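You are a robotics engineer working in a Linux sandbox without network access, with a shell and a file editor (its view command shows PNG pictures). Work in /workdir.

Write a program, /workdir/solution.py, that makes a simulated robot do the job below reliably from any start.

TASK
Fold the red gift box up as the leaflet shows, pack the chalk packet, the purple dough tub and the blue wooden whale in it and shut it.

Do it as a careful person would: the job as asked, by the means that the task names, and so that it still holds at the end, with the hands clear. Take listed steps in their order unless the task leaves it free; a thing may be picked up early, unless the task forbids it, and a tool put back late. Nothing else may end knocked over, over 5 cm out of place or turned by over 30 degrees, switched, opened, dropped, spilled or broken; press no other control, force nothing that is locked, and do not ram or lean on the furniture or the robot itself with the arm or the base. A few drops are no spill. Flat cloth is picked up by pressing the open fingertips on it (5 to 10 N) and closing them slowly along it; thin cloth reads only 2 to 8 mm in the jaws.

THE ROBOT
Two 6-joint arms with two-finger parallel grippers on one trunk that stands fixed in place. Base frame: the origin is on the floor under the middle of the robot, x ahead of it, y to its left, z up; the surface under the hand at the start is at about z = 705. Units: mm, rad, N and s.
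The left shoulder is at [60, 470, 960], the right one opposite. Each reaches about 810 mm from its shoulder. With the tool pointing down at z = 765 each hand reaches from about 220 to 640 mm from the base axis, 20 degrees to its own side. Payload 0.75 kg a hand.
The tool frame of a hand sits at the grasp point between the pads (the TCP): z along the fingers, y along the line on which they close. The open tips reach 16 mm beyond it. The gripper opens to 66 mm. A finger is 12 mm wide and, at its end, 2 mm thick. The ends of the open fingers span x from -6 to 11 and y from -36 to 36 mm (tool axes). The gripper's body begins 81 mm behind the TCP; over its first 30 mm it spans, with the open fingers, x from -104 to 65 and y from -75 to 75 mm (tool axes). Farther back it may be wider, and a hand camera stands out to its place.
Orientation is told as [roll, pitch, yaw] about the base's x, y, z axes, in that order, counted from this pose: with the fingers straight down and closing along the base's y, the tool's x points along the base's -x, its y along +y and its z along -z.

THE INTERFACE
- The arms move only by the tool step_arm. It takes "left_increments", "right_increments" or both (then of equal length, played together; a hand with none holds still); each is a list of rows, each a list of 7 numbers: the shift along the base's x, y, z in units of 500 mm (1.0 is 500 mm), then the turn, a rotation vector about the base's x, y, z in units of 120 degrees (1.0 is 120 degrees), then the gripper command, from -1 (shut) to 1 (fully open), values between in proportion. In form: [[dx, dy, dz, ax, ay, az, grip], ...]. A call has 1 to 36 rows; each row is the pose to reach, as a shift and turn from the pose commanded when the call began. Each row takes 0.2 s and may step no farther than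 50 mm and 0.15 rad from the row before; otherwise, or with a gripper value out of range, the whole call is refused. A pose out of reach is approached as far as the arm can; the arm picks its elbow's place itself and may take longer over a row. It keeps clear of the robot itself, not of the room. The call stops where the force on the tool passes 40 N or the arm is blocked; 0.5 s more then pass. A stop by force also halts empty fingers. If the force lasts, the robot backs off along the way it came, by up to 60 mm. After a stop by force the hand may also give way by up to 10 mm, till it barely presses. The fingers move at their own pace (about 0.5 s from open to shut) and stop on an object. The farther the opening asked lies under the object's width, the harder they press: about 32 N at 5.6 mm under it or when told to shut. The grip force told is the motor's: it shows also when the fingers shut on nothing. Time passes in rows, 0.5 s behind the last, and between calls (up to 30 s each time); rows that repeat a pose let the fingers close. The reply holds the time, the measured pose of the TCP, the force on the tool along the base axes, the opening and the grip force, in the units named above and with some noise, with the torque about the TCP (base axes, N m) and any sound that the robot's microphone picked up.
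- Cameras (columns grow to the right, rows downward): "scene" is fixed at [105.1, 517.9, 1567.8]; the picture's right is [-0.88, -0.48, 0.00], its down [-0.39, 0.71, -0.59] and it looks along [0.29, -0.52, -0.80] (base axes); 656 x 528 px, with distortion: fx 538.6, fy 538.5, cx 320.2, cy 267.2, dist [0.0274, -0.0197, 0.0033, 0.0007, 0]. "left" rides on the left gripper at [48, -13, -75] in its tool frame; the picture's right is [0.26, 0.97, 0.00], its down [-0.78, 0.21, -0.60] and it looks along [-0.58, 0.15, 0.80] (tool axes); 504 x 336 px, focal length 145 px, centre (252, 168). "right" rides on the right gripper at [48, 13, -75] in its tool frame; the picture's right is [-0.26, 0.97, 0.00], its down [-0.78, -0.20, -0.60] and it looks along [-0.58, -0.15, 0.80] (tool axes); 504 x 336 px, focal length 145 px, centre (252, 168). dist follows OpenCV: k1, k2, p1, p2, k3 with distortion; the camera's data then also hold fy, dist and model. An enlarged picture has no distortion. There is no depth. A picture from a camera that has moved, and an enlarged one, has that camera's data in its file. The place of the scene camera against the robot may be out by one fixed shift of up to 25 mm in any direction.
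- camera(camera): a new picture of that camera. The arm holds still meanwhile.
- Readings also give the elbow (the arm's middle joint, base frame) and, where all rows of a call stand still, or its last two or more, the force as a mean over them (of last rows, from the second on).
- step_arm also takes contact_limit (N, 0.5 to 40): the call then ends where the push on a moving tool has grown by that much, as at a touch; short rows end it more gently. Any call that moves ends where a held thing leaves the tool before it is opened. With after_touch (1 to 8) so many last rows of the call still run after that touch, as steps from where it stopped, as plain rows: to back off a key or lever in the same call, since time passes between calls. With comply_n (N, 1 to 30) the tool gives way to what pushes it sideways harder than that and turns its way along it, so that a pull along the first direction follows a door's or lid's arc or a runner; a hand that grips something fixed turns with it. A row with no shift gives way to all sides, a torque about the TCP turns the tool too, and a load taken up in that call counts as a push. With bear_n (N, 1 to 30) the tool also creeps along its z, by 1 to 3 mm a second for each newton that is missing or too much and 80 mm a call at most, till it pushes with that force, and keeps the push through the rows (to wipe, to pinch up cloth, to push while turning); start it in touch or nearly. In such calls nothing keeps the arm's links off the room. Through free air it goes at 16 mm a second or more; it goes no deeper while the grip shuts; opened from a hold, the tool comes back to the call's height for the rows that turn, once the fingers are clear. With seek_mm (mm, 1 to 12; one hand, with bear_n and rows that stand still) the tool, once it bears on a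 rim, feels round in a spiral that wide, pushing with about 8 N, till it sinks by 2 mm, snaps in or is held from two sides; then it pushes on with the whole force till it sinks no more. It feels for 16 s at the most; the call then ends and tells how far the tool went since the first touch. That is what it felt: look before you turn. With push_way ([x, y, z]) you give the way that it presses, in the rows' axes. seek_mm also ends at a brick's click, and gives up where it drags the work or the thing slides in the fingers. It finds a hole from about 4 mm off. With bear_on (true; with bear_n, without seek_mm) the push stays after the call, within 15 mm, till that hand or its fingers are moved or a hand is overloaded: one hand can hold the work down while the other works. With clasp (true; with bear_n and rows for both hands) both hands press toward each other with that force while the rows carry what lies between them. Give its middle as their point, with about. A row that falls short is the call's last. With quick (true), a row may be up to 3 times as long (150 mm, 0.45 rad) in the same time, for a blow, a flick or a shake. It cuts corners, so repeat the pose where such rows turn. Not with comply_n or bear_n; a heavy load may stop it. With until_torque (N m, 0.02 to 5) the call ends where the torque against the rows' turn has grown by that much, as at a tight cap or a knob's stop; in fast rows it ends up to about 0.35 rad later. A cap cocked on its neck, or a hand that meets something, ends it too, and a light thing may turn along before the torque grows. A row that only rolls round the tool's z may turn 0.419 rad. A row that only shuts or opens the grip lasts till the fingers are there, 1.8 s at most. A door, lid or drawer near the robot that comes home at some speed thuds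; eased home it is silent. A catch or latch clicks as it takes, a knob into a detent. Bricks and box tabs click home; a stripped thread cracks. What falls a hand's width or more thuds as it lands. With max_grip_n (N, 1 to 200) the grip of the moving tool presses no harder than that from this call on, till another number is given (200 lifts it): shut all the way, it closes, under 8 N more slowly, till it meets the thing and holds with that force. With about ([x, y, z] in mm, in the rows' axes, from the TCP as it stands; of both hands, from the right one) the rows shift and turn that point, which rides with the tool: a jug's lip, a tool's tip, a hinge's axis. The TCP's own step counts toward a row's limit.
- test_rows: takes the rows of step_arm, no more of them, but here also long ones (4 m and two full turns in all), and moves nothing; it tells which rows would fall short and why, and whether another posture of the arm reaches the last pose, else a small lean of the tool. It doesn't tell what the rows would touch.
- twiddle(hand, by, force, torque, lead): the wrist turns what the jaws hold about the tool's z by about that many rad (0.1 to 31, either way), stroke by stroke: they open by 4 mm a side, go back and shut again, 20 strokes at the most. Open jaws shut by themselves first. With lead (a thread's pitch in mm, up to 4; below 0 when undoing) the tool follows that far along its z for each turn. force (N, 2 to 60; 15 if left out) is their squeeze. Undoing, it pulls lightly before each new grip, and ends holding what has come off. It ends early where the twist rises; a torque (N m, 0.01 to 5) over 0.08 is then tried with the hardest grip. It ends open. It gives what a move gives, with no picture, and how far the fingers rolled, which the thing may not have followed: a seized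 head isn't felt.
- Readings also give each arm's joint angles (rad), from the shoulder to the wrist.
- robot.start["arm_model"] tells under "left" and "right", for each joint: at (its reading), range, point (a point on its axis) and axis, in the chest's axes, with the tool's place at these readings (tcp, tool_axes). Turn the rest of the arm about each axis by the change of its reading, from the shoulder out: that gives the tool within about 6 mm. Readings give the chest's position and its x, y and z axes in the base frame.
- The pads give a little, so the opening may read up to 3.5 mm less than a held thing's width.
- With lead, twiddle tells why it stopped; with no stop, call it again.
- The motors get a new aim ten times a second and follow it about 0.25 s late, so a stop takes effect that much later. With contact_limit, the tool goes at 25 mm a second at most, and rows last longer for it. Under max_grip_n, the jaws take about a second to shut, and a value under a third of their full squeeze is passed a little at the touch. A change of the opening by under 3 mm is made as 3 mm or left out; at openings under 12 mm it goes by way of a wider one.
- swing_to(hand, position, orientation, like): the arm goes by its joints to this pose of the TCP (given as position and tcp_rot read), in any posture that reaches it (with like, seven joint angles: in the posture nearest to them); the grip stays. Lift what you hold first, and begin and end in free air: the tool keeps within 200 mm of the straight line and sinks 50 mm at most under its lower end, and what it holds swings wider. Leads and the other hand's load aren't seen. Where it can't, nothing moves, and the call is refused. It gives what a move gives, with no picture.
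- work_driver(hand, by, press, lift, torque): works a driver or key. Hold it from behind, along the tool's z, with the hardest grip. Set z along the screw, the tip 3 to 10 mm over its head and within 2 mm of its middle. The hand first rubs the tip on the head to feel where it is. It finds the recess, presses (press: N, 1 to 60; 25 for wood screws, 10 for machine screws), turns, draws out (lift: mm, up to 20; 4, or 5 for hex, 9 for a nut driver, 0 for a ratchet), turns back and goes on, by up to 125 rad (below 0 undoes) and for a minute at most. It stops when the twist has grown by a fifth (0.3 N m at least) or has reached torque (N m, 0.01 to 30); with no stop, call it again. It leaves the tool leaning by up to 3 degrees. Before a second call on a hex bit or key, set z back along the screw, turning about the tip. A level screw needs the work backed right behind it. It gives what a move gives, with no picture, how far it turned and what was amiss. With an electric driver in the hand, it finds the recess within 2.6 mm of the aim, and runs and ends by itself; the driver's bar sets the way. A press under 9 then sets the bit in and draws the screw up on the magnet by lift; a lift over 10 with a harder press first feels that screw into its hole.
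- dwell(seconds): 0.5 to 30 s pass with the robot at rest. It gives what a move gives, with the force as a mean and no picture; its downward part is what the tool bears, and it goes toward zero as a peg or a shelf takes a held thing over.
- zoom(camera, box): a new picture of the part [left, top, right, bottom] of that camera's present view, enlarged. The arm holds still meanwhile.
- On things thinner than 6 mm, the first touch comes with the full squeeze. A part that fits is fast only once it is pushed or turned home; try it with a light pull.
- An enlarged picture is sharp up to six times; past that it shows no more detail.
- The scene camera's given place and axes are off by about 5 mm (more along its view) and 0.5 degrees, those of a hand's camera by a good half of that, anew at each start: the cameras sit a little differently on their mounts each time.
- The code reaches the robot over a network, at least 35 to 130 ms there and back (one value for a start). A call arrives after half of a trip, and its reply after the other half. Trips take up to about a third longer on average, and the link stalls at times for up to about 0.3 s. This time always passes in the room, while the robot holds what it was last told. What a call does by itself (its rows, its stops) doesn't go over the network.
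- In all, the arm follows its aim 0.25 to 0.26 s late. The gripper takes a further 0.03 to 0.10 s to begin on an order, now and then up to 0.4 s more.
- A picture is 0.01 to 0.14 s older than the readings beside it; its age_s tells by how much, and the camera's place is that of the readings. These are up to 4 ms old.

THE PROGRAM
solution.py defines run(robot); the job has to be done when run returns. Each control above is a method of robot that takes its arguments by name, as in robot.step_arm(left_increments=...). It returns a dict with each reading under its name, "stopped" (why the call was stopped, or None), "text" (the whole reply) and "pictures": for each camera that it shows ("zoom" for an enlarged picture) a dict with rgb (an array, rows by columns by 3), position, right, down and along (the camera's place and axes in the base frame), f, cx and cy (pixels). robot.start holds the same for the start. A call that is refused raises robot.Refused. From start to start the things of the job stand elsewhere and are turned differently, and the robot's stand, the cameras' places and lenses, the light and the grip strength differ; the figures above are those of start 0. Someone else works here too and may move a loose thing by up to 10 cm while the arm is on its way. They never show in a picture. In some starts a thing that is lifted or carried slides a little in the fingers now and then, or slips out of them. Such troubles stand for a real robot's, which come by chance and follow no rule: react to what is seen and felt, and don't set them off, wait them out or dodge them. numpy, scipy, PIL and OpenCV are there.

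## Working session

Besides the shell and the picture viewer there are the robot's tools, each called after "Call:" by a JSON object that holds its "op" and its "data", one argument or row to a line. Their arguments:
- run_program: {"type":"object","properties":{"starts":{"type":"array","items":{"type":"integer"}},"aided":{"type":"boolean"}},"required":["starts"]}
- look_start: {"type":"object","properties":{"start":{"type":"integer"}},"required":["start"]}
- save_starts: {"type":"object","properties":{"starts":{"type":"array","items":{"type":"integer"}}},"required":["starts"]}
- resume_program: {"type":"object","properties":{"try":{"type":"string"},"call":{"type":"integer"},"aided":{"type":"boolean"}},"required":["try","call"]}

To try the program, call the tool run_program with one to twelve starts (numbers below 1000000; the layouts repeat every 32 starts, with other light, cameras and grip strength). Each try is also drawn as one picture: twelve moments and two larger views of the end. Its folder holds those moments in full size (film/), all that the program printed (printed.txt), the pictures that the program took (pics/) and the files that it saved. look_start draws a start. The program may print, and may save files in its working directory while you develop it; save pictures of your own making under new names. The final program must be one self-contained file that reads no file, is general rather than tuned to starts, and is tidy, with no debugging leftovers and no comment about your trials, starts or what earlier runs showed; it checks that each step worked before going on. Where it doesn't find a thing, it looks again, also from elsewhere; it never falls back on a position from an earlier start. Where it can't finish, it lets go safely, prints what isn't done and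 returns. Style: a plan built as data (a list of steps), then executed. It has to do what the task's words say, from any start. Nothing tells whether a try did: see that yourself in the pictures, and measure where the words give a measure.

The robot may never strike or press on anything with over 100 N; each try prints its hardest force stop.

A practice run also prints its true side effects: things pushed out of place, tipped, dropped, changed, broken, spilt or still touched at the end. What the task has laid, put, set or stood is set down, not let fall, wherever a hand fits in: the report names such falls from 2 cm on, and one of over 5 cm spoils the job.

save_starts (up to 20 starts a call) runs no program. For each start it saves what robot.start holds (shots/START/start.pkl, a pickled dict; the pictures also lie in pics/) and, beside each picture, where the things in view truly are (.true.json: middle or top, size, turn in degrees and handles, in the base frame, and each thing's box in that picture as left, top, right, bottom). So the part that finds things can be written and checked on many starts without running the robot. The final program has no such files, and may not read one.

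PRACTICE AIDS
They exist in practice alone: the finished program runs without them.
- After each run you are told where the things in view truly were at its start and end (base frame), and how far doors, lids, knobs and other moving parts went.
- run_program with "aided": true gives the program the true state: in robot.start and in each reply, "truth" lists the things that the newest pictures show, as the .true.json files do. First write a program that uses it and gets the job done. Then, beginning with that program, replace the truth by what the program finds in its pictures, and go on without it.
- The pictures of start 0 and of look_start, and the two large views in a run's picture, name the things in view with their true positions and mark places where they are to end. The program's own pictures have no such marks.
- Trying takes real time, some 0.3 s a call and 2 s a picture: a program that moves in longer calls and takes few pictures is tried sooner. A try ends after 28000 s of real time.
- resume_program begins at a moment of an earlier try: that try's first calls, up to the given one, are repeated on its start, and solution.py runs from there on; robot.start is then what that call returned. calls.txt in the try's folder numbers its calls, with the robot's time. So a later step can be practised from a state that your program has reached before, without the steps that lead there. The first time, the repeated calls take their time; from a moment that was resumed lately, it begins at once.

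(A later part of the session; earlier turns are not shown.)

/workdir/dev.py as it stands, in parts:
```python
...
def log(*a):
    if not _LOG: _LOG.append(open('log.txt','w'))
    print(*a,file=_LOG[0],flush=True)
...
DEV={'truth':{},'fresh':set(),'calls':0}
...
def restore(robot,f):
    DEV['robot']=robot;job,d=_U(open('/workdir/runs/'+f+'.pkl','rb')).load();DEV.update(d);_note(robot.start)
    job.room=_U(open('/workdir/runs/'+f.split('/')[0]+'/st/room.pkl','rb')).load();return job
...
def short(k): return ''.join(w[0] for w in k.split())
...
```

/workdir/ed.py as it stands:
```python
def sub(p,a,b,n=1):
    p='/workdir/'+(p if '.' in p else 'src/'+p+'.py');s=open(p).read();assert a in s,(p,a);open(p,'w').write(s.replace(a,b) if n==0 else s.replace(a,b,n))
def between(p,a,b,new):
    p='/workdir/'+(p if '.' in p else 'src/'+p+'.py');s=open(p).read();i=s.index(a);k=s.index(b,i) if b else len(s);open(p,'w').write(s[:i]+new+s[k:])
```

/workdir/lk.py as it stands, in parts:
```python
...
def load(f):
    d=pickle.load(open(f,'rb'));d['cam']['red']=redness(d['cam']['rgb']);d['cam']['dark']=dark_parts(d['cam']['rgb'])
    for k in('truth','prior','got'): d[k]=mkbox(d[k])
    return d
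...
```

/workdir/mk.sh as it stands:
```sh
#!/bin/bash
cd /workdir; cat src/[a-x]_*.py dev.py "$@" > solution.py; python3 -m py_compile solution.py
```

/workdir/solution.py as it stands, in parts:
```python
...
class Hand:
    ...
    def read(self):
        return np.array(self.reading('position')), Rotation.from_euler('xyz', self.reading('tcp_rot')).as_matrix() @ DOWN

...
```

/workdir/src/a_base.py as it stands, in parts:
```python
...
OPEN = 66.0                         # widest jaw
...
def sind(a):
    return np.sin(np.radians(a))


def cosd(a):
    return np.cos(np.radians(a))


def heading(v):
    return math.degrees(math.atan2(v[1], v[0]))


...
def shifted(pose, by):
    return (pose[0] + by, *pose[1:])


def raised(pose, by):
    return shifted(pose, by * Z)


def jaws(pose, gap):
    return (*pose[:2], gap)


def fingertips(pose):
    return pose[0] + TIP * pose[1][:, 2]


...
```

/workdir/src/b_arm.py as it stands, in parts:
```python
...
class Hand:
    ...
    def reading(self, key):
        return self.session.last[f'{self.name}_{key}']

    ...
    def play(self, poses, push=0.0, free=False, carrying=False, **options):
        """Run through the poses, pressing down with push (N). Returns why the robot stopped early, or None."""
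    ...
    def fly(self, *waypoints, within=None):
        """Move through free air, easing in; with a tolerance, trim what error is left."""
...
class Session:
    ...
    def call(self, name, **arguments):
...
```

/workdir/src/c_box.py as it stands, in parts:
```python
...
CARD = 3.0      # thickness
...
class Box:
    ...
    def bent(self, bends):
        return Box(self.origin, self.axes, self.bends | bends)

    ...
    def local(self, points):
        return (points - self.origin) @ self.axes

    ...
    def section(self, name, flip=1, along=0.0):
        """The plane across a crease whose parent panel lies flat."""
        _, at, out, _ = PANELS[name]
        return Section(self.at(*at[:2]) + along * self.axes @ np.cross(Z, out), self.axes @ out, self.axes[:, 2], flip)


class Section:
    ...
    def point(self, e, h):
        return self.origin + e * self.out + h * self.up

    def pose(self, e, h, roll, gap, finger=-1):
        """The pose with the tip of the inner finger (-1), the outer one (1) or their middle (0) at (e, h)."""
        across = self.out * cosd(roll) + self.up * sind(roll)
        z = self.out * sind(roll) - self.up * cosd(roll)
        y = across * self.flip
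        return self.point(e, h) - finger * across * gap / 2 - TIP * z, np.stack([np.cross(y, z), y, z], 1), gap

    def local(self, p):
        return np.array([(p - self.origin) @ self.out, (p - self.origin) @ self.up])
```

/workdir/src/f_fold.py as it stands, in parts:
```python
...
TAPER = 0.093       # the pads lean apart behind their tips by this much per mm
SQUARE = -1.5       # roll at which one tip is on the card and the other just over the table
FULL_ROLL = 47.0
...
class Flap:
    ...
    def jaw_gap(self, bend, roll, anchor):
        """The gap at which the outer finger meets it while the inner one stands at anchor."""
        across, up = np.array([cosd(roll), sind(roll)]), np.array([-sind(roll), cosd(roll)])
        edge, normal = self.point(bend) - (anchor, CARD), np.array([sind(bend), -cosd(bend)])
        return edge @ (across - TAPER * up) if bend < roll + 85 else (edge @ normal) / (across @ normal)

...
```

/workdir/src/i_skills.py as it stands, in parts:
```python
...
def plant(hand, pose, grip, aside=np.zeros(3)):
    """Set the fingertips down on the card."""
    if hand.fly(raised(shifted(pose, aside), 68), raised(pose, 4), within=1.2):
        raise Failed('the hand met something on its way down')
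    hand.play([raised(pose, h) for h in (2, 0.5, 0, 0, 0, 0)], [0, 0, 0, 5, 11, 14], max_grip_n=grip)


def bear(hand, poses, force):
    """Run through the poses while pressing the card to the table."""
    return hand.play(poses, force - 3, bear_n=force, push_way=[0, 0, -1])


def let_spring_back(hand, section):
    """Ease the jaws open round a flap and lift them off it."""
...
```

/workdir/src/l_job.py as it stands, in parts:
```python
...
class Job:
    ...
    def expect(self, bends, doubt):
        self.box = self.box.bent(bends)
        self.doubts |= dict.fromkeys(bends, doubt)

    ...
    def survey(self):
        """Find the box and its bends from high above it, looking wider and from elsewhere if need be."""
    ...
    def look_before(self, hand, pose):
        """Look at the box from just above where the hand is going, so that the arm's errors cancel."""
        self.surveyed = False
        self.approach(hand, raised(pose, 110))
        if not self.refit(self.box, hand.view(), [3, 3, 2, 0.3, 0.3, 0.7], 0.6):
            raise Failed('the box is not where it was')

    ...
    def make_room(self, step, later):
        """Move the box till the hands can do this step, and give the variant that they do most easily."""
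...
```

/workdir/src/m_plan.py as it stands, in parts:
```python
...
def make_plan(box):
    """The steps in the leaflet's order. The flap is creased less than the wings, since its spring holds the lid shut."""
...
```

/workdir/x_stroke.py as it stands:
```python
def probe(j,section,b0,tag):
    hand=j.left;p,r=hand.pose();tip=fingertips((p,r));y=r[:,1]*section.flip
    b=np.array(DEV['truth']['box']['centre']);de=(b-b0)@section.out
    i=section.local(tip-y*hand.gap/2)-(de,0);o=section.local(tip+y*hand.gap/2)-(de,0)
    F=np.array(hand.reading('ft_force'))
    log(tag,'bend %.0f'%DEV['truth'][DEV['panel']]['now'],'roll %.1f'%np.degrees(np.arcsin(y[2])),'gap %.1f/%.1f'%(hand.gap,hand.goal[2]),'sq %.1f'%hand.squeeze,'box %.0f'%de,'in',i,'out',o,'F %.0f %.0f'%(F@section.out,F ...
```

```bash
cd /workdir && cat > lg.sh <<'E'
#!/bin/bash
# lg.sh [grep -v pattern] : the last run's log, condensed
R=$(ls -d /workdir/runs/* | tail -1); echo $R; sed 's/  */ /g; s/\[ /[/g; s/ \]/]/g' $R/log.txt | grep -Ev "${1:-^ (S|l|try) }" | cut -c1-${2:-200}; grep -v '^$' $R/printed.txt | tail -5 | cut -c1-200
E
chmod +x lg.sh; ./lg.sh
```

```text
/workdir/runs/080_start21
planted bend 0 roll -1.7 gap 66.1/66.0 sq 0.0 box 0 in [-7.9 4.5] out [58.2 2.5] F -3 15 tilt 0
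k6/24 plan 0,-2 bend 2 roll -0.7 gap 58.5/39.8 sq 14.0 box 0 in [-8.3 4.8] out [50.2 4.] F 8 15 tilt 0
planted bend 1 roll -1.8 gap 66.1/66.0 sq 0.0 box 0 in [-9.7 4.6] out [56.4 2.3] F -0 16 tilt 0
k8/24 plan 7,3 bend 9 roll 4.7 gap 57.7/37.2 sq 12.3 box -4 in [-8.5 4.8] out [49. 9.5] F 9 13 tilt 0
planted bend 0 roll -2.2 gap 65.5/66.0 sq 0.2 box 0 in [-10.4 4.2] out [55. 1.5] F -7 18 tilt 0
k10/24 plan 12,8 bend 14 roll 9.3 gap 59.6/37.0 sq 11.8 box -6 in [-9.7 4.7] out [49.2 14.3] F 6 13 tilt 0
planted bend 0 roll -1.2 gap 65.8/66.0 sq 0.0 box 0 in [-5.1 4.3] out [60.7 2.8] F 1 12 tilt 0
k12/24 plan 18,14 bend 0 roll 14.6 gap 36.1/36.6 sq 0.1 box -1 in [-5.1 4.6] out [29.8 13.6] F 0 18 tilt 0
planted bend 0 roll -1.4 gap 65.5/66.0 sq 0.0 box 0 in [-5.5 4.] out [59.9 2.3] F -2 14 tilt 0
k14/24 plan 24,19 bend 4 roll 18.9 gap 35.8/36.2 sq 0.0 box -5 in [-3.8 5.] out [30.1 16.6] F -2 19 tilt 0
planted bend 4 roll -1.9 gap 66.1/66.0 sq 0.0 box 0 in [-8.9 4.5] out [57.2 2.2] F 0 15 tilt 0
k17/24 plan 36,26 bend 30 roll 26.9 gap 47.6/42.3 sq 11.9 box -15 in [3.3 6.] out [45.8 27.5] F -0 25 tilt 0
planted bend 10 roll -1.3 gap 66.1/66.0 sq 0.9 box 0 in [-10.8 3.6] out [55.3 2.] F -3 19 tilt 0
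k20/24 plan 52,33 bend 9 roll 34.6 gap 47.6/49.7 sq 0.0 box -14 in [2.3 5.1] out [41.5 32.1] F 1 23 tilt 0
planted bend 8 roll -1.6 gap 66.1/66.0 sq 0.0 box 0 in [-12.3 4.] out [53.8 2.] F -4 20 tilt 0
k24/24 plan 56,38 bend 10 roll 39.4 gap 46.2/49.0 sq 0.0 box -17 in [0.6 5.1] out [36.4 34.4] F 3 20 tilt 0
```

```bash
cd /workdir && cat >> x_stroke.py <<'E'
def low_course(flap,bend,held_more=0,most=75):
    e,h=flap.point(bend);anchor=e-TAPER*h-OPEN+1.5
    held=(flap.point(bend)-(anchor,CARD))@(-sind(SQUARE),cosd(SQUARE))+held_more
    course=[];roll=SQUARE
    while bend-roll<42 and roll<FULL_ROLL and bend<most:
        bend+=3;edge=flap.point(bend)-(anchor,CARD)
        roll=min(FULL_ROLL,heading(edge)-math.degrees(math.asin(held/np.linalg.norm(edge))));course.append((bend,roll))
    return anchor,course
def low_poses(section,flap,bend,dr=0,drag=8,most=75,under=10):
    anchor,course=low_course(flap,bend,most=most);gap=OPEN-1.5
    P=[section.pose(anchor+1.5-s,CARD,-5+dr,OPEN) for s in (-7,-7,-4,-1,2,5)]
    for s,roll,less in ((6,-4,0),(6.5,-3.2,0),(7,-3.2,3),(7.5,-3.2,3),(8,-2.2,6),(8.5,-2.2,6),(9,-1.2,9)):
        P.append(jaws(section.pose(anchor-s,CARD,roll+dr,gap),gap-less if less else OPEN))
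    for b,roll in course+course[-1:]*2:
        g=flap.jaw_gap(b,roll,anchor)
        P.append(jaws(section.pose(anchor-9-drag*min(1,(b-bend)/50),CARD,roll,g),g-under))
    return P,course
def trial(j,step,F,push=21,**kw):
    hand=j.left;DEV['panel']=step.panel
    if not j.surveyed: j.survey()
    flip=j.make_room(step,[])
    j.look_before(hand, step.poses(j.box, flip)[0])
    b=max(0,DEV['truth'][step.panel]['now']) if step.panel in DEV['fresh'] else j.box.bends[step.panel]
    j.box=j.box.bent({step.panel:b});section=j.box.section(step.panel, flip)
    poses,course=low_poses(section,step.flap,b,**kw)
    plant(hand, poses[0], F, 14 * section.out)
    b0=np.array(DEV['truth']['box']['centre'])
    bear(hand, poses, push)
    probe(j,section,b0,'%s F%s %s from %.0f plan %.0f,%.0f:'%(short(step.panel),F,','.join('%s=%s'%v for v in kw.items()),b,*course[-1]))
    let_spring_back(hand, section);j.surveyed=False
    j.expect({step.panel:max(0,DEV['truth'][step.panel]['now'])},3)
E
cat > r.py <<'E'
def run(robot):
    j=restore(robot,'079_start21/st/65')
    plan=make_plan(j.box)
    for dr in (-1.5,0,1.5,-0.75,0.75):
        for step in plan[:2]: trial(j,step,6,dr=dr,most=12)
    for step in plan[:2]: trial(j,step,6,most=75)
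E
./mk.sh x_stroke.py r.py
```

```text
(no output)
```

Call:
{"op": "resume_program", "data": {
  "try": "079_start21",
  "call": 65,
  "aided": true
}}

```text
start 21: the program ran to its end; ended at 394 s after 190 calls; force stops 2, the hardest at 43 N; side effects: none; picture: runs/081_start21/film.png
truly, at the start (base frame, mm): red gift box middle [464.0, 389.0, 706.0], turned 176.0 degrees; chalk packet middle [569.0, -102.0, 720.0], turned -81.0 degrees; red gift box inside top [464.0, 388.0, 708.0], turned 176.0 degrees; purple dough tub middle [484.0, -118.0, 725.0], turned -86.0 degrees; blue wooden whale middle [400.0, -109.0, 720.0], turned -94.0 degrees; tray of presents middle [483.0, -108.0, 712.0], turned -86.0 degrees; red gift box lid middle [451.0, 191.0, 706.0], turned to 0.0 degrees (shut 90.0, open 0.0); red gift box right lid wing middle [344.0, 195.0, 706.0], turned to 0.0 degrees (shut 90.0, open 0.0); red gift box back wall middle [457.0, 287.0, 706.0], turned to -0.0 degrees (shut 90.0, open 0.0); red gift box lid flap middle [444.0, 98.0, 706.0], turned to 0.0 degrees (shut 90.0, open 0.0); red gift box right back ear middle [341.0, 296.0, 706.0], turned to 0.0 degrees (shut 90.0, open 0.0); red gift box left lid wing middle [557.0, 180.0, 706.0], turned to 0.0 degrees (shut 90.0, open 0.0); red gift box left back ear middle [574.0, 280.0, 706.0], turned to 0.0 degrees (shut 90.0, open 0.0); red gift box right side middle [348.0, 397.0, 706.0], turned to 0.0 degrees (shut 90.0, open 0.0); middle birch drawer middle [481.0, -178.0, 591.0], slid to 0.0 (shut 0.0, open 304.0); blue cylinder block middle [708.0, -93.0, 724.0], turned -73.0 degrees
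truly, at the end (base frame, mm): red gift box middle [470.0, 365.0, 707.0], turned 177.0 degrees; chalk packet middle [569.0, -102.0, 720.0], turned -81.0 degrees; red gift box inside top [470.0, 364.0, 708.0], turned 177.0 degrees; purple dough tub middle [484.0, -118.0, 725.0], turned -86.0 degrees; blue wooden whale middle [400.0, -109.0, 720.0], turned -94.0 degrees; red gift box right side middle [353.0, 370.0, 707.0], turned to 0.3 degrees (shut 90.0, open 0.0); red gift box right front ear middle [358.0, 473.0, 707.0], turned to 0.3 degrees (shut 90.0, open 0.0); red gift box right back ear middle [348.0, 269.0, 707.0], turned to 0.3 degrees (shut 90.0, open 0.0); red gift box front wall middle [474.0, 467.0, 707.0], turned to 0.1 degrees (shut 90.0, open 0.0); red gift box back wall middle [465.0, 263.0, 707.0], turned to 0.0 degrees (shut 90.0, open 0.0); red gift box wall top middle [476.0, 496.0, 707.0], turned to 0.0 degrees (shut 90.0, open 0.0); red gift box inner wall middle [477.0, 525.0, 707.0], turned to 0.0 degrees (shut 90.0, open 0.0); red gift box right lid wing middle [354.0, 168.0, 707.0], turned to 0.2 degrees (shut 90.0, open 0.0); red gift box left side middle [587.0, 360.0, 707.0], turned to 0.7 degrees (shut 90.0, open 0.0); red gift box lid middle [461.0, 166.0, 707.0], turned to -0.0 degrees (shut 90.0, open 0.0); red gift box left front ear middle [591.0, 462.0, 707.0], turned to 0.2 degrees (shut 90.0, open 0.0)
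truly, parts that move: red gift box lid turns from 90 (shut) to 0 (open) degrees: 0 at the start, -0.1 to 0 on the way, -0 at the end; red gift box right lid wing turns from 90 (shut) to 0 (open) degrees: 0 at the start, 0 to 0.2 on the way, 0.2 at the end; red gift box back wall turns from 90 (shut) to 0 (open) degrees: -0 at the start, -0 to 0.1 on the way, 0 at the end; red gift box lid flap turns from 90 (shut) to 0 (open) degrees: 0 at the start, 0 to 0 on the way, 0 at the end; red gift box right back ear turns from 90 (shut) to 0 (open) degrees: 0 at the start, 0 to 0.3 on the way, 0.3 at the end; red gift box left lid wing turns from 90 (shut) to 0 (open) degrees: 0 at the start, 0 to 0.1 on the way, 0.1 at the end; red gift box left back ear turns from 90 (shut) to 0 (open) degrees: 0 at the start, 0 to 0.1 on the way, 0.1 at the end; red gift box right side turns from 90 (shut) to 0 (open) degrees: 0 at the start, -0.5 to 13.3 on the way, 0.3 at the end
```

```bash
cd /workdir && ./lg.sh
```

```text
/workdir/runs/081_start21
ls F6 dr=-1.5,most=12 from 0 plan 12,8: bend 0 roll 10.6 gap 52.1/54.3 sq 0.0 box 0 in [-6. 5.] out [45.2 14.5] F 7 21 tilt 0
 call 84 step_arm row 6 passed its limit at 43 N 
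 call 85 step_arm row 3 passed its limit at 43 N 
rs F6 dr=-1.5,most=12 from 0 plan 12,8: bend -0 roll -6.7 gap 66.1/66.0 sq 0.5 box 0 in [-5.1 8.] out [60.6 0.3] F 1 7 tilt 0
ls F6 dr=0,most=12 from 0 plan 12,8: bend 0 roll 10.3 gap 54.0/54.2 sq 0.1 box -3 in [-4.9 4.4] out [48.2 13.9] F 4 22 tilt 0
rs F6 dr=0,most=12 from 0 plan 12,8: bend 0 roll 8.9 gap 53.2/54.3 sq 0.1 box -7 in [-5.7 2.9] out [46.8 11.2] F 11 24 tilt 0
 move [489. 391. 176.] [449. 371. 176.] 3
ls F6 dr=1.5,most=12 from 0 plan 12,8: bend 0 roll 11.0 gap 54.6/54.2 sq 0.1 box -2 in [-1.1 4.8] out [52.5 15.1] F 7 22 tilt 0
 move [462. 376. 176.] [482. 376. 176.] 2
rs F6 dr=1.5,most=12 from 0 plan 12,8: bend 0 roll 9.3 gap 53.8/54.3 sq 0.1 box -6 in [-5.9 2.6] out [47.2 11.3] F 10 25 tilt 0
ls F6 dr=-0.75,most=12 from 0 plan 12,8: bend 1 roll 10.8 gap 53.8/54.2 sq 0.1 box -3 in [-5.1 4.5] out [47.7 14.6] F 6 22 tilt 0
rs F6 dr=-0.75,most=12 from 0 plan 12,8: bend 13 roll 9.1 gap 57.7/54.3 sq 6.0 box -6 in [-8.7 2.7] out [48.3 11.9] F 11 24 tilt 0
 move [495. 371. 176.] [455. 371. 176.] 3
ls F6 dr=0.75,most=12 from 1 plan 13,8: bend 1 roll 10.0 gap 52.4/54.2 sq 0.1 box -3 in [-4.3 4.5] out [47.3 13.6] F 5 22 tilt 0
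rs F6 dr=0.75,most=12 from 0 plan 12,8: bend 0 roll 9.2 gap 53.8/54.3 sq 0.0 box -6 in [-6.1 3.2] out [47. 11.7] F 8 24 tilt 0
ls F6 most=75 from 1 plan 61,47: bend 1 roll 49.6 gap 43.7/48.2 sq 0.1 box -6 in [-4.4 5.3] out [23.9 38.6] F 8 22 tilt 0
rs F6 most=75 from 0 plan 60,47: bend 0 roll 48.1 gap 43.7/48.3 sq 0.0 box -17 in [-2.6 3.] out [26.6 35.5] F 10 21 tilt 0
```

```bash
cd /workdir && cat >> x_stroke.py <<'E'
def chunked(j,step,F,cuts,push=21,pics=(),**kw):
    hand=j.left;DEV['panel']=step.panel
    if not j.surveyed: j.survey()
    flip=j.make_room(step,[])
    j.look_before(hand, step.poses(j.box, flip)[0])
    b=max(0,DEV['truth'][step.panel]['now']) if step.panel in DEV['fresh'] else j.box.bends[step.panel]
    j.box=j.box.bent({step.panel:b});section=j.box.section(step.panel, flip)
    poses,course=low_poses(section,step.flap,b,**kw)
    plant(hand, poses[0], F, 14 * section.out)
    b0=np.array(DEV['truth']['box']['centre']);probe(j,section,b0,'planted')
    for a,c in zip([0]+cuts,cuts):
        bear(hand, poses[a:c], push)
        p=poses[c-1];want=section.local(fingertips(p))
        probe(j,section,b0,'%d want mid %.0f roll %.1f:'%(c,want[0],np.degrees(np.arcsin(p[1][2,1]*flip))))
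        if c in pics:
            j.session.call('zoom',camera='left',box=[130,100,380,266])
    let_spring_back(hand, section);j.surveyed=False
    j.expect({step.panel:max(0,DEV['truth'][step.panel]['now'])},3)
E
cat > r.py <<'E'
def run(robot):
    j=restore(robot,'079_start21/st/65')
    plan=make_plan(j.box)
    chunked(j,plan[0],6,[2,4,6,8,10,12,13,15,17],pics=(2,6,10,13),most=12)
E
./mk.sh x_stroke.py r.py
```

```text
(no output)
```

Call:
{"op": "resume_program", "data": {
  "try": "079_start21",
  "call": 65,
  "aided": true
}}

```text
start 21: the program ran to its end; ended at 120 s after 20 calls; force stops 0; side effects: none; picture: runs/082_start21/film.png
truly, at the start (base frame, mm): red gift box middle [464.0, 389.0, 706.0], turned 176.0 degrees; chalk packet middle [569.0, -102.0, 720.0], turned -81.0 degrees; red gift box inside top [464.0, 388.0, 708.0], turned 176.0 degrees; purple dough tub middle [484.0, -118.0, 725.0], turned -86.0 degrees; blue wooden whale middle [400.0, -109.0, 720.0], turned -94.0 degrees; tray of presents middle [483.0, -108.0, 712.0], turned -86.0 degrees; red gift box lid middle [451.0, 191.0, 706.0], turned to 0.0 degrees (shut 90.0, open 0.0); red gift box right lid wing middle [344.0, 195.0, 706.0], turned to 0.0 degrees (shut 90.0, open 0.0); red gift box back wall middle [457.0, 287.0, 706.0], turned to -0.0 degrees (shut 90.0, open 0.0); red gift box lid flap middle [444.0, 98.0, 706.0], turned to 0.0 degrees (shut 90.0, open 0.0); red gift box right back ear middle [341.0, 296.0, 706.0], turned to 0.0 degrees (shut 90.0, open 0.0); red gift box left lid wing middle [557.0, 180.0, 706.0], turned to 0.0 degrees (shut 90.0, open 0.0); red gift box left back ear middle [574.0, 280.0, 706.0], turned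 to 0.0 degrees (shut 90.0, open 0.0); red gift box right side middle [348.0, 397.0, 706.0], turned to 0.0 degrees (shut 90.0, open 0.0); middle birch drawer middle [481.0, -178.0, 591.0], slid to 0.0 (shut 0.0, open 304.0); blue cylinder block middle [708.0, -93.0, 724.0], turned -73.0 degrees
truly, at the end (base frame, mm): red gift box middle [464.0, 389.0, 706.0], turned 176.0 degrees; chalk packet middle [569.0, -102.0, 720.0], turned -81.0 degrees; red gift box inside top [464.0, 387.0, 708.0], turned 176.0 degrees; purple dough tub middle [484.0, -118.0, 725.0], turned -86.0 degrees; blue wooden whale middle [400.0, -109.0, 720.0], turned -94.0 degrees; red gift box left side middle [581.0, 382.0, 707.0], turned to 0.1 degrees (shut 90.0, open 0.0); red gift box left front ear middle [587.0, 484.0, 707.0], turned to 0.0 degrees (shut 90.0, open 0.0); red gift box left back ear middle [575.0, 280.0, 707.0], turned to 0.1 degrees (shut 90.0, open 0.0); red gift box front wall middle [470.0, 491.0, 707.0], turned to 0.0 degrees (shut 90.0, open 0.0); red gift box back wall middle [458.0, 287.0, 706.0], turned to 0.0 degrees (shut 90.0, open 0.0); red gift box wall top middle [472.0, 520.0, 707.0], turned to -0.0 degrees (shut 90.0, open 0.0); gift box leaflet middle [783.0, 381.0, 838.0], turned -79.0 degrees; red gift box inner wall middle [474.0, 548.0, 707.0], turned to -0.0 degrees (shut 90.0, open 0.0); red gift box left lid wing middle [558.0, 180.0, 707.0], turned to 0.1 degrees (shut 90.0, open 0.0); red gift box right side middle [347.0, 396.0, 707.0], turned to 0.0 degrees (shut 90.0, open 0.0); red gift box lid middle [452.0, 190.0, 706.0], turned to 0.0 degrees (shut 90.0, open 0.0)
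truly, parts that move: red gift box lid turns from 90 (shut) to 0 (open) degrees: 0 at the start, -0.1 to 0 on the way, 0 at the end; red gift box right lid wing turns from 90 (shut) to 0 (open) degrees: 0 at the start, 0 to 0 on the way, 0 at the end; red gift box back wall turns from 90 (shut) to 0 (open) degrees: -0 at the start, -0 to 0.1 on the way, 0 at the end; red gift box lid flap turns from 90 (shut) to 0 (open) degrees: 0 at the start, 0 to 0 on the way, 0 at the end; red gift box right back ear turns from 90 (shut) to 0 (open) degrees: 0 at the start, 0 to 0 on the way, 0 at the end; red gift box left lid wing turns from 90 (shut) to 0 (open) degrees: 0 at the start, 0 to 0.1 on the way, 0.1 at the end; red gift box left back ear turns from 90 (shut) to 0 (open) degrees: 0 at the start, 0 to 0.1 on the way, 0.1 at the end; red gift box right side turns from 90 (shut) to 0 (open) degrees: 0 at the start, 0 to 0 on the way, 0 at the end
```

```bash
cd /workdir && ./lg.sh; R=$(ls -d runs/* | tail -1); ls $R/pics | grep zoom.png; cat mont.py
```

```text
/workdir/runs/082_start21
planted bend 0 roll -4.5 gap 64.1/66.0 sq 0.0 box 0 in [-1.4 6.8] out [62.5 1.7] F -10 19 tilt 0
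2 want mid 28 roll -4.9: bend 0 roll -4.4 gap 64.1/66.0 sq 0.1 box 0 in [-1.7 6.8] out [62.2 1.8] F -4 24 tilt 0
4 want mid 22 roll -4.9: bend 0 roll -3.6 gap 66.1/66.0 sq 0.1 box 0 in [-4. 6.3] out [62. 2.] F 7 11 tilt 0
6 want mid 16 roll -4.9: bend 0 roll -2.5 gap 66.1/66.0 sq 0.2 box 0 in [-4.5 5.] out [61.5 2.] F 11 12 tilt 0
8 want mid 13 roll -3.1: bend 0 roll -0.6 gap 64.7/66.0 sq 0.0 box -2 in [-4.7 5.] out [60. 4.2] F 10 21 tilt 0
10 want mid 12 roll -3.1: bend 0 roll -0.7 gap 60.5/61.5 sq 0.0 box -2 in [-4.4 4.8] out [56.1 4.] F 7 23 tilt 0
12 want mid 11 roll -2.1: bend 0 roll 0.3 gap 58.0/58.5 sq 0.0 box -2 in [-4.5 4.8] out [53.5 5.1] F 8 18 tilt 0
13 want mid 10 roll -1.1: bend 0 roll 1.1 gap 54.6/55.5 sq 0.1 box -2 in [-4.7 4.7] out [49.9 5.7] F 4 25 tilt 0
15 want mid 9 roll 3.4: bend 0 roll 5.2 gap 53.8/54.5 sq 0.2 box -2 in [-4.9 5.1] out [48.7 9.9] F 7 20 tilt 0
17 want mid 8 roll 8.2: bend 0 roll 10.4 gap 53.2/54.3 sq 0.1 box -2 in [-4.8 5.] out [47.5 14.6] F 8 20 tilt 0
090_zoom.png
093_zoom.png
096_zoom.png
100_zoom.png
import sys
from PIL import Image, ImageDraw
def mont(out,files,cols=2,scale=1.0,gain=1.0):
    ims=[Image.open(f).convert('RGB') for f in files]
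    W=int(max(i.width for i in ims)*scale);H=int(max(i.height for i in ims)*scale)
    rows=(len(ims)+cols-1)//cols
    m=Image.new('RGB',(W*cols,H*rows))
    for k,(i,f) in enumerate(zip(ims,files)):
        i=i.resize((int(i.width*scale),int(i.height*scale)),Image.LANCZOS).point(lambda v:min(255,int(255*(v/255)**(1/gain))))
        ImageDraw.Draw(i).text((3,3),f.split('/')[-1],fill=(255,255,0))
        m.paste(i,((k%cols)*W,(k//cols)*H))
    m.save(out)
if __name__=='__main__':
    mont(sys.argv[1],sys.argv[5:],int(sys.argv[2]),float(sys.argv[3]),float(sys.argv[4]))
```

```bash
cd /workdir && cat > x_stroke.py <<'E'
def state(hand,section):
    p,r=hand.pose();tip=fingertips((p,r));y=r[:,1]*section.flip
    return section.local(tip-y*hand.gap/2),math.degrees(math.asin(y[2]))
def probe(j,section,b0,tag):
    hand=j.left;i,roll=state(hand,section)
    b=np.array(DEV['truth']['box']['centre']);de=(b-b0)@section.out
    log(tag,'bend %.0f'%DEV['truth'][DEV['panel']]['now'],'roll %.1f'%roll,'gap %.1f/%.1f'%(hand.gap,hand.goal[2]),'sq %.1f'%hand.squeeze,'box %.0f'%de,'in',i-(de,0),'F %.0f'%(np.array(hand.reading('ft_force'))@section.out))
def low_course(flap,bend,anchor,roll,most=75):
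    held=(flap.point(bend)-(anchor,CARD))@(-sind(roll),cosd(roll))
    course=[]
    while bend-roll<42 and roll<FULL_ROLL and bend<most:
        bend+=3;edge=flap.point(bend)-(anchor,CARD)
        roll=min(FULL_ROLL,heading(edge)-math.degrees(math.asin(held/np.linalg.norm(edge))));course.append((bend,roll))
    return course
def trial(j,step,F,push=21,roll0=-2.1,drag=3,most=75,under=8,cuts=None,quiet=False):
    hand=j.left;DEV['panel']=step.panel;flap=step.flap
    if not j.surveyed: j.survey()
    flip=j.make_room(step,[])
    j.look_before(hand, step.poses(j.box, flip)[0])
    b=max(0,DEV['truth'][step.panel]['now']) if step.panel in DEV['fresh'] else j.box.bends[step.panel]
    j.box=j.box.bent({step.panel:b});section=j.box.section(step.panel, flip)
    e,h=flap.point(b);anchor=e-TAPER*h-OPEN+4;pose=section.pose(anchor,CARD,roll0,OPEN)
    hand.fly(raised(shifted(pose,14*section.out),68),raised(pose,8),within=1.2)
    hand.play([raised(pose, h) for h in (5,3,1.5,0.5, 0, 0, 0, 0)], [0,0,0, 0, 0, 5, 11, 14], max_grip_n=F)
    bear(hand,[pose]*3,push)
    b0=np.array(DEV['truth']['box']['centre'])
    (a,_),roll=state(hand,section);off=roll0-roll
    gap=flap.jaw_gap(b,roll0,a)
    P=[section.pose(anchor,CARD,roll0+off,OPEN)]*2+[jaws(section.pose(anchor,CARD,roll0+off,max(gap,t)),t) for t in (62,59,56,53,53)]
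    bear(hand,P,push)
    if not quiet: probe(j,section,b0,'%s planted %.1f (%.1f) roll %.1f; caught:'%(short(step.panel),a,anchor,roll))
    gap=hand.gap;_,roll=state(hand,section);a=e-TAPER*h-gap-1.5
    course=low_course(flap,b,a,roll,most);g0=flap.jaw_gap(b,roll,a)
    P=[]
    for bend,r in course+course[-1:]*2:
        g=flap.jaw_gap(bend,r,a)-g0+gap
        P.append(jaws(section.pose(anchor-drag*min(1,(bend-b)/20),CARD,r+off,g),g-under))
    cuts=cuts or [len(P)]
    for u,v in zip([0]+cuts,cuts):
        bear(hand,P[u:v],push)
        probe(j,section,b0,'  F%s d%s from %.0f plan %.0f,%.0f:'%(F,drag,b,*course[min(v,len(course))-1]))
    let_spring_back(hand, section);j.surveyed=False
    j.expect({step.panel:max(0,DEV['truth'][step.panel]['now'])},3)
E
cat > r.py <<'E'
def run(robot):
    j=restore(robot,'079_start21/st/65')
    plan=make_plan(j.box)
    for F in (4,6):
        for step in plan[:2]: trial(j,step,F,most=12)
    trial(j,plan[0],5,cuts=[4,8,11,14,17,25])
    trial(j,plan[1],5)
    trial(j,plan[13],5)
    trial(j,plan[14],4)
    trial(j,plan[15],6)
E
./mk.sh x_stroke.py r.py
```

```text
(no output)
```

Call:
{"op": "resume_program", "data": {
  "try": "079_start21",
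  "call": 65,
  "aided": true
}}

```text
start 21: the program ran to its end; ended at 419 s after 161 calls; force stops 0; side effects: none; picture: runs/083_start21/film.png
truly, at the start (base frame, mm): red gift box middle [464.0, 389.0, 706.0], turned 176.0 degrees; chalk packet middle [569.0, -102.0, 720.0], turned -81.0 degrees; red gift box inside top [464.0, 388.0, 708.0], turned 176.0 degrees; purple dough tub middle [484.0, -118.0, 725.0], turned -86.0 degrees; blue wooden whale middle [400.0, -109.0, 720.0], turned -94.0 degrees; tray of presents middle [483.0, -108.0, 712.0], turned -86.0 degrees; red gift box lid middle [451.0, 191.0, 706.0], turned to 0.0 degrees (shut 90.0, open 0.0); red gift box right lid wing middle [344.0, 195.0, 706.0], turned to 0.0 degrees (shut 90.0, open 0.0); red gift box back wall middle [457.0, 287.0, 706.0], turned to -0.0 degrees (shut 90.0, open 0.0); red gift box lid flap middle [444.0, 98.0, 706.0], turned to 0.0 degrees (shut 90.0, open 0.0); red gift box right back ear middle [341.0, 296.0, 706.0], turned to 0.0 degrees (shut 90.0, open 0.0); red gift box left lid wing middle [557.0, 180.0, 706.0], turned to 0.0 degrees (shut 90.0, open 0.0); red gift box left back ear middle [574.0, 280.0, 706.0], turned to 0.0 degrees (shut 90.0, open 0.0); red gift box right side middle [348.0, 397.0, 706.0], turned to 0.0 degrees (shut 90.0, open 0.0); middle birch drawer middle [481.0, -178.0, 591.0], slid to 0.0 (shut 0.0, open 304.0); blue cylinder block middle [708.0, -93.0, 724.0], turned -73.0 degrees
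truly, at the end (base frame, mm): red gift box middle [476.0, 503.0, 707.0], turned 176.0 degrees; chalk packet middle [569.0, -102.0, 720.0], turned -81.0 degrees; red gift box inside top [476.0, 501.0, 708.0], turned 176.0 degrees; purple dough tub middle [484.0, -118.0, 725.0], turned -86.0 degrees; blue wooden whale middle [400.0, -109.0, 720.0], turned -94.0 degrees; red gift box lid flap middle [455.0, 212.0, 707.0], turned to 0.5 degrees (shut 90.0, open 0.0); red gift box lid middle [462.0, 304.0, 706.0], turned to 0.0 degrees (shut 90.0, open 0.0); red gift box right lid wing middle [356.0, 309.0, 709.0], turned to 8.3 degrees (shut 90.0, open 0.0); red gift box left lid wing middle [568.0, 293.0, 707.0], turned to 0.3 degrees (shut 90.0, open 0.0); red gift box back wall middle [469.0, 401.0, 707.0], turned to -0.0 degrees (shut 90.0, open 0.0); left birch drawer middle [481.0, 244.0, 591.0], slid to 0.0 (shut 0.0, open 304.0); red gift box right back ear middle [355.0, 410.0, 718.0], turned to 0.1 degrees (shut 90.0, open 0.0); red gift box left back ear middle [586.0, 393.0, 707.0], turned to 0.1 degrees (shut 90.0, open 0.0); red gift box right side middle [362.0, 511.0, 718.0], turned to 27.3 degrees (shut 90.0, open 0.0); red gift box left side middle [593.0, 494.0, 707.0], turned to 0.5 degrees (shut 90.0, open 0.0); gift box leaflet middle [783.0, 381.0, 838.0], turned -79.0 degrees
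truly, parts that move: red gift box lid turns from 90 (shut) to 0 (open) degrees: 0 at the start, -0.2 to 0.1 on the way, 0 at the end; red gift box right lid wing turns from 90 (shut) to 0 (open) degrees: 0 at the start, 0 to 8.3 on the way, 8.3 at the end; red gift box back wall turns from 90 (shut) to 0 (open) degrees: -0 at the start, -0.1 to 0.2 on the way, -0 at the end; red gift box lid flap turns from 90 (shut) to 0 (open) degrees: 0 at the start, 0 to 0.6 on the way, 0.5 at the end; red gift box right back ear turns from 90 (shut) to 0 (open) degrees: 0 at the start, 0 to 0.1 on the way, 0.1 at the end; red gift box left lid wing turns from 90 (shut) to 0 (open) degrees: 0 at the start, 0 to 0.5 on the way, 0.3 at the end; red gift box left back ear turns from 90 (shut) to 0 (open) degrees: 0 at the start, 0 to 0.2 on the way, 0.1 at the end; red gift box right side turns from 90 (shut) to 0 (open) degrees: 0 at the start, -0.5 to 60.3 on the way, 27.3 at the end
```

```bash
cd /workdir && ./lg.sh
```

```text
/workdir/runs/083_start21
ls planted -9.0 (-10.5) roll -1.8; caught: bend 0 roll -1.8 gap 59.4/53.0 sq 4.5 box 0 in [-8. 4.5] F -1
 F4 d3 from 0 plan 12,8: bend 12 roll 9.1 gap 58.8/51.0 sq 3.9 box 0 in [-8.1 4.7] F 2
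rs planted -11.4 (-10.5) roll -2.4; caught: bend 0 roll -2.0 gap 61.9/53.0 sq 4.8 box 0 in [-11.6 2.9] F 5
 F4 d3 from 0 plan 12,8: bend 13 roll 8.2 gap 61.3/53.5 sq 3.7 box 0 in [-11.7 3.2] F 7
ls planted -9.4 (-10.5) roll -1.9; caught: bend 0 roll -2.0 gap 59.9/53.0 sq 3.6 box 1 in [-9.5 3.9] F -2
 F6 d3 from 0 plan 12,8: bend 13 roll 8.6 gap 59.4/51.5 sq 5.8 box 1 in [-9.6 4.2] F 2
rs planted -12.1 (-10.5) roll -2.6; caught: bend 0 roll -1.9 gap 62.4/53.0 sq 6.4 box 0 in [-12.2 3.] F 3
 F6 d3 from 0 plan 12,8: bend 13 roll 8.2 gap 61.9/54.0 sq 5.1 box 0 in [-12.4 3.] F 7
ls planted -8.6 (-10.5) roll -1.8; caught: bend 0 roll -2.1 gap 59.1/53.0 sq 5.2 box 1 in [-9. 3.7] F -6
 F5 d3 from 0 plan 12,8: bend 1 roll 8.2 gap 54.3/50.7 sq 2.6 box 1 in [-9.1 3.8] F -7
 F5 d3 from 0 plan 24,18: bend 1 roll 18.4 gap 51.0/50.0 sq 0.1 box 1 in [-9.2 4.4] F -3
 F5 d3 from 0 plan 33,26: bend 1 roll 26.1 gap 50.4/49.2 sq 0.0 box 1 in [-9.2 4.8] F -3
 F5 d3 from 0 plan 42,34: bend 1 roll 34.6 gap 47.3/48.3 sq 0.1 box 1 in [-6.4 5.5] F -6
 F5 d3 from 0 plan 51,42: bend 1 roll 42.3 gap 46.5/47.3 sq 0.1 box 1 in [-8.8 5.2] F -9
 F5 d3 from 0 plan 57,47: bend 1 roll 47.1 gap 46.2/46.5 sq 0.0 box 2 in [-9.7 4.9] F -4
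rs planted -12.2 (-10.5) roll -2.4; caught: bend 1 roll -2.1 gap 61.3/53.0 sq 5.5 box -1 in [-11.3 3.] F 4
 F5 d3 from 0 plan 60,47: bend 60 roll 47.2 gap 54.9/47.4 sq 3.1 box -1 in [-11.9 3.8] F 6
 move [490. 391. 177.] [450. 471. 177.] 5
llw planted -17.6 (-19.0) roll -1.8; caught: bend 0 roll -2.0 gap 59.4/53.0 sq 4.5 box 0 in [-17.1 2.9] F 0
 F5 d3 from 0 plan 69,47: bend 0 roll 47.2 gap 40.3/41.8 sq 0.1 box 1 in [-17.9 4.4] F -2
 move [453. 460. 178.] [493. 520. 178.] 4
rlw planted -18.4 (-19.0) roll -2.3; caught: bend 0 roll -2.2 gap 59.9/53.0 sq 3.3 box 1 in [-19.2 1.9] F 4
 F4 d3 from 0 plan 69,47: bend 8 roll 47.5 gap 43.7/42.2 sq 0.1 box 0 in [-18.8 2.1] F 5
lf planted -19.8 (-19.0) roll -2.4; caught: bend 1 roll -2.0 gap 63.0/53.0 sq 4.5 box 0 in [-19.5 2.1] F -0
 F6 d3 from 0 plan 72,47: bend 0 roll 47.1 gap 40.6/43.4 sq 0.1 box 0 in [-19.4 2.9] F -2
```

```bash
cd /workdir && python3 - <<'E'
from ed import sub
sub('x_stroke.py',"def trial(j,step,F,push=21,roll0=-2.1,drag=3,most=75,under=8,cuts=None,quiet=False):","def trial(j,step,F,push=21,roll0=-2.1,drag=3,most=75,under=8,cuts=None,quiet=False,pre=0):")
sub('x_stroke.py',"""    P=[]
    for bend,r in course+course[-1:]*2:""","""    P=[jaws(section.pose(anchor-pre*k,CARD,roll0+off,gap),gap-under) for k in ((.4,.8,1) if pre else ())];note='pl %.1f r%.1f g%+.1f F%.0f'%(a0,r0,gap-(e-a0),np.array(hand.reading('ft_force'))@section.out)
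    for bend,r in course+course[-1:]*2:""")
sub('x_stroke.py',"anchor-drag*min(1,(bend-b)/20)","anchor-pre-drag*min(1,(bend-b)/20)")
sub('x_stroke.py',"off=roll0-roll\n","off=roll0-roll;a0,r0=a,roll\n")
sub('x_stroke.py',"""        probe(j,section,b0,'  F%s d%s from %.0f plan %.0f,%.0f:'%(F,drag,b,*course[min(v,len(course))-1]))""","""        if quiet: log(short(step.panel),'F%s pre%s r%s'%(F,pre,roll0),note,'-> %.0f/%.0f'%(DEV['truth'][step.panel]['now'],course[-1][0]),'slid %.1f'%(gap+g0*0+flap.jaw_gap(*course[-1],a)-g0-hand.gap))
        else: probe(j,section,b0,'  F%s d%s from %.0f plan %.0f,%.0f:'%(F,drag,b,*course[min(v,len(course))-1]))""")
sub('x_stroke.py',"let_spring_back(hand, section);j.surveyed=False","let_spring_back(hand, section);j.surveyed=quiet and abs(np.array(DEV['truth']['box']['centre'])-b0).max()<4")
E
cat > r.py <<'E'
def run(robot):
    j=restore(robot,'079_start21/st/65')
    plan=make_plan(j.box)
    for i in (0,13,15):
        for F,pre,r0 in ((5,0,-2.1),(5,6,-2.1),(8,0,-2.1),(5,0,-1.3),(5,6,-1.3),(8,0,-1.3),(8,4,-1.7),(5,6,-2.9)):
            trial(j,plan[i],F,most=12,quiet=True,pre=pre,roll0=r0)
E
./mk.sh x_stroke.py r.py
```

```text
(no output)
```

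Call:
{"op": "resume_program", "data": {
  "try": "079_start21",
  "call": 65,
  "aided": true
}}

```text
start 21: the program ran to its end; ended at 754 s after 324 calls; force stops 0; side effects: none; picture: runs/084_start21/film.png
truly, at the start (base frame, mm): red gift box middle [464.0, 389.0, 706.0], turned 176.0 degrees; chalk packet middle [569.0, -102.0, 720.0], turned -81.0 degrees; red gift box inside top [464.0, 388.0, 708.0], turned 176.0 degrees; purple dough tub middle [484.0, -118.0, 725.0], turned -86.0 degrees; blue wooden whale middle [400.0, -109.0, 720.0], turned -94.0 degrees; tray of presents middle [483.0, -108.0, 712.0], turned -86.0 degrees; red gift box lid middle [451.0, 191.0, 706.0], turned to 0.0 degrees (shut 90.0, open 0.0); red gift box right lid wing middle [344.0, 195.0, 706.0], turned to 0.0 degrees (shut 90.0, open 0.0); red gift box back wall middle [457.0, 287.0, 706.0], turned to -0.0 degrees (shut 90.0, open 0.0); red gift box lid flap middle [444.0, 98.0, 706.0], turned to 0.0 degrees (shut 90.0, open 0.0); red gift box right back ear middle [341.0, 296.0, 706.0], turned to 0.0 degrees (shut 90.0, open 0.0); red gift box left lid wing middle [557.0, 180.0, 706.0], turned to 0.0 degrees (shut 90.0, open 0.0); red gift box left back ear middle [574.0, 280.0, 706.0], turned to 0.0 degrees (shut 90.0, open 0.0); red gift box right side middle [348.0, 397.0, 706.0], turned to 0.0 degrees (shut 90.0, open 0.0); middle birch drawer middle [481.0, -178.0, 591.0], slid to 0.0 (shut 0.0, open 304.0); blue cylinder block middle [708.0, -93.0, 724.0], turned -73.0 degrees
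truly, at the end (base frame, mm): red gift box middle [467.0, 464.0, 707.0], turned 178.0 degrees; chalk packet middle [569.0, -102.0, 720.0], turned -81.0 degrees; red gift box inside top [467.0, 462.0, 708.0], turned 178.0 degrees; purple dough tub middle [484.0, -118.0, 725.0], turned -86.0 degrees; blue wooden whale middle [400.0, -109.0, 720.0], turned -94.0 degrees; red gift box lid flap middle [458.0, 172.0, 707.0], turned to 0.1 degrees (shut 90.0, open 0.0); red gift box lid middle [461.0, 265.0, 707.0], turned to 0.0 degrees (shut 90.0, open 0.0); red gift box right lid wing middle [355.0, 265.0, 707.0], turned to 0.3 degrees (shut 90.0, open 0.0); red gift box left lid wing middle [567.0, 258.0, 707.0], turned to 0.1 degrees (shut 90.0, open 0.0); red gift box back wall middle [464.0, 362.0, 707.0], turned to -0.1 degrees (shut 90.0, open 0.0); left birch drawer middle [481.0, 244.0, 591.0], slid to 0.0 (shut 0.0, open 304.0); red gift box right back ear middle [347.0, 366.0, 707.0], turned to 0.2 degrees (shut 90.0, open 0.0); red gift box left back ear middle [581.0, 359.0, 707.0], turned to 0.0 degrees (shut 90.0, open 0.0); blue stacking ring middle [685.0, 30.0, 714.0], turned -90.0 degrees; tray of presents middle [483.0, -108.0, 712.0], turned -86.0 degrees; red gift box right side middle [350.0, 467.0, 707.0], turned to 0.2 degrees (shut 90.0, open 0.0)
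truly, parts that move: red gift box lid turns from 90 (shut) to 0 (open) degrees: 0 at the start, -0.1 to 0.1 on the way, 0 at the end; red gift box right lid wing turns from 90 (shut) to 0 (open) degrees: 0 at the start, 0 to 0.3 on the way, 0.3 at the end; red gift box back wall turns from 90 (shut) to 0 (open) degrees: -0 at the start, -0.1 to 0.1 on the way, -0.1 at the end; red gift box lid flap turns from 90 (shut) to 0 (open) degrees: 0 at the start, 0 to 14.9 on the way, 0.1 at the end; red gift box right back ear turns from 90 (shut) to 0 (open) degrees: 0 at the start, 0 to 0.2 on the way, 0.2 at the end; red gift box left lid wing turns from 90 (shut) to 0 (open) degrees: 0 at the start, 0 to 14.7 on the way, 0.1 at the end; red gift box left back ear turns from 90 (shut) to 0 (open) degrees: 0 at the start, 0 to 0.1 on the way, 0 at the end; red gift box right side turns from 90 (shut) to 0 (open) degrees: 0 at the start, 0 to 0.2 on the way, 0.2 at the end
```

```bash
cd /workdir && ./lg.sh
```

```text
/workdir/runs/084_start21
ls F5 pre0 r-2.1 pl -7.5 r-1.3 g-1.0 F0 -> 13/12 slid 0.2
ls F5 pre6 r-2.1 pl -8.6 r-1.7 g-1.3 F-2 -> 14/12 slid 0.4
ls F8 pre0 r-2.1 pl -9.2 r-2.0 g-0.5 F-4 -> 13/12 slid 0.4
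ls F5 pre0 r-1.3 pl -9.8 r-1.3 g-0.3 F-3 -> 2/12 slid 6.6
ls F5 pre6 r-1.3 pl -9.2 r-1.1 g+0.1 F-1 -> 15/13 slid 0.2
ls F8 pre0 r-1.3 pl -9.8 r-1.0 g-0.8 F-4 -> 13/12 slid 0.2
 move [491. 386. 176.] [451. 366. 176.] 3
ls F8 pre4 r-1.7 pl -11.0 r-1.8 g-0.9 F-5 -> 14/12 slid 0.2
ls F5 pre6 r-2.9 pl -8.8 r-2.8 g-4.0 F-4 -> 15/12 slid -0.1
 move [458. 371. 176.] [458. 491. 176.] 7
llw F5 pre0 r-2.1 pl -18.0 r-1.7 g-0.8 F-5 -> 0/12 slid 7.7
llw F5 pre6 r-2.1 pl -16.9 r-1.5 g-0.6 F-2 -> 15/12 slid 0.2
llw F8 pre0 r-2.1 pl -16.6 r-1.4 g-0.8 F-2 -> 13/12 slid 0.4
llw F5 pre0 r-1.3 pl -15.4 r-0.7 g-0.4 F-4 -> 1/12 slid 7.8
llw F5 pre6 r-1.3 pl -17.5 r-0.4 g+0.3 F-0 -> 14/13 slid 0.1
llw F8 pre0 r-1.3 pl -16.7 r-0.1 g-0.6 F0 -> 13/12 slid 0.2
llw F8 pre4 r-1.7 pl -18.3 r-1.1 g-0.8 F-5 -> 14/12 slid 0.2
llw F5 pre6 r-2.9 pl -18.5 r-2.0 g-2.0 F-2 -> 14/12 slid 0.4
lf F5 pre0 r-2.1 pl -18.5 r-2.2 g+0.1 F-3 -> 2/12 slid 8.0
lf F5 pre6 r-2.1 pl -18.6 r-2.6 g-0.1 F-1 -> 15/13 slid 0.3
lf F8 pre0 r-2.1 pl -19.0 r-2.1 g+0.2 F-1 -> 13/12 slid 0.2
lf F5 pre0 r-1.3 pl -17.6 r-1.3 g+0.2 F-0 -> 2/12 slid 6.9
lf F5 pre6 r-1.3 pl -18.2 r-1.3 g+0.1 F0 -> 0/13 slid 5.1
lf F8 pre0 r-1.3 pl -18.5 r-1.4 g+0.0 F-2 -> 2/12 slid 7.4
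lf F8 pre4 r-1.7 pl -18.3 r-1.6 g-0.3 F-0 -> 14/13 slid 0.3
lf F5 pre6 r-2.9 pl -18.2 r-2.8 g-2.4 F1 -> 13/12 slid 0.7
```

```bash
cd /workdir && python3 - <<'E'
import pickle,glob
exec(open('solution.py').read().split('# ---- development harness')[0])
class U(pickle.Unpickler):
    def persistent_load(s,n): return None if n=='ROBOT' else globals()[n]
for f in ('079_start4/st/349','079_start27/st/353','079_start27/st/324'):
    j,d=U(open('runs/'+f+'.pkl','rb')).load()
    for k in ('wall top','inner wall'): print(f,k in d['fresh'],d['truth'].get(k))
E
```

```text
079_start4/st/349 False {'name': 'red gift box wall top', 'centre': [465.0, 384.0, 708.0], 'moves': 'turns', 'axis': [-0.98, 0.21, 0.0], 'pivot': [466.0, 387.0, 706.0], 'now': 29.1, 'shut_open': [90.0, 0.0]}
079_start4/st/349 False {'name': 'red gift box inner wall', 'centre': [463.0, 374.0, 734.0], 'handles': [[462.0, 368.0, 750.0]], 'moves': 'turns', 'axis': [-0.98, 0.21, 0.0], 'pivot': [465.0, 381.0, 710.0], 'now': 42.6, 'shut_open': [90.0, 0.0]}
079_start27/st/353 False {'name': 'red gift box wall top', 'centre': [402.0, 458.0, 709.0], 'moves': 'turns', 'axis': [1.0, -0.07, 0.0], 'pivot': [402.0, 456.0, 706.0], 'now': 39.2, 'shut_open': [90.0, 0.0]}
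079_start27/st/353 True {'name': 'red gift box inner wall', 'centre': [402.0, 466.0, 735.0], 'handles': [[403.0, 469.0, 752.0]], 'moves': 'turns', 'axis': [1.0, -0.07, 0.0], 'pivot': [402.0, 461.0, 711.0], 'now': 39.5, 'shut_open': [90.0, 0.0]}
079_start27/st/324 True {'name': 'red gift box wall top', 'centre': [404.0, 462.0, 707.0], 'moves': 'turns', 'axis': [1.0, -0.08, 0.0], 'pivot': [403.0, 458.0, 707.0], 'now': -0.8, 'shut_open': [90.0, 0.0]}
079_start27/st/324 False {'name': 'red gift box inner wall', 'centre': [406.0, 487.0, 719.0], 'handles': [[407.0, 501.0, 728.0]], 'moves': 'turns', 'axis': [1.0, -0.08, 0.0], 'pivot': [404.0, 465.0, 706.0], 'now': 31.5, 'shut_open': [90.0, 0.0]}
```

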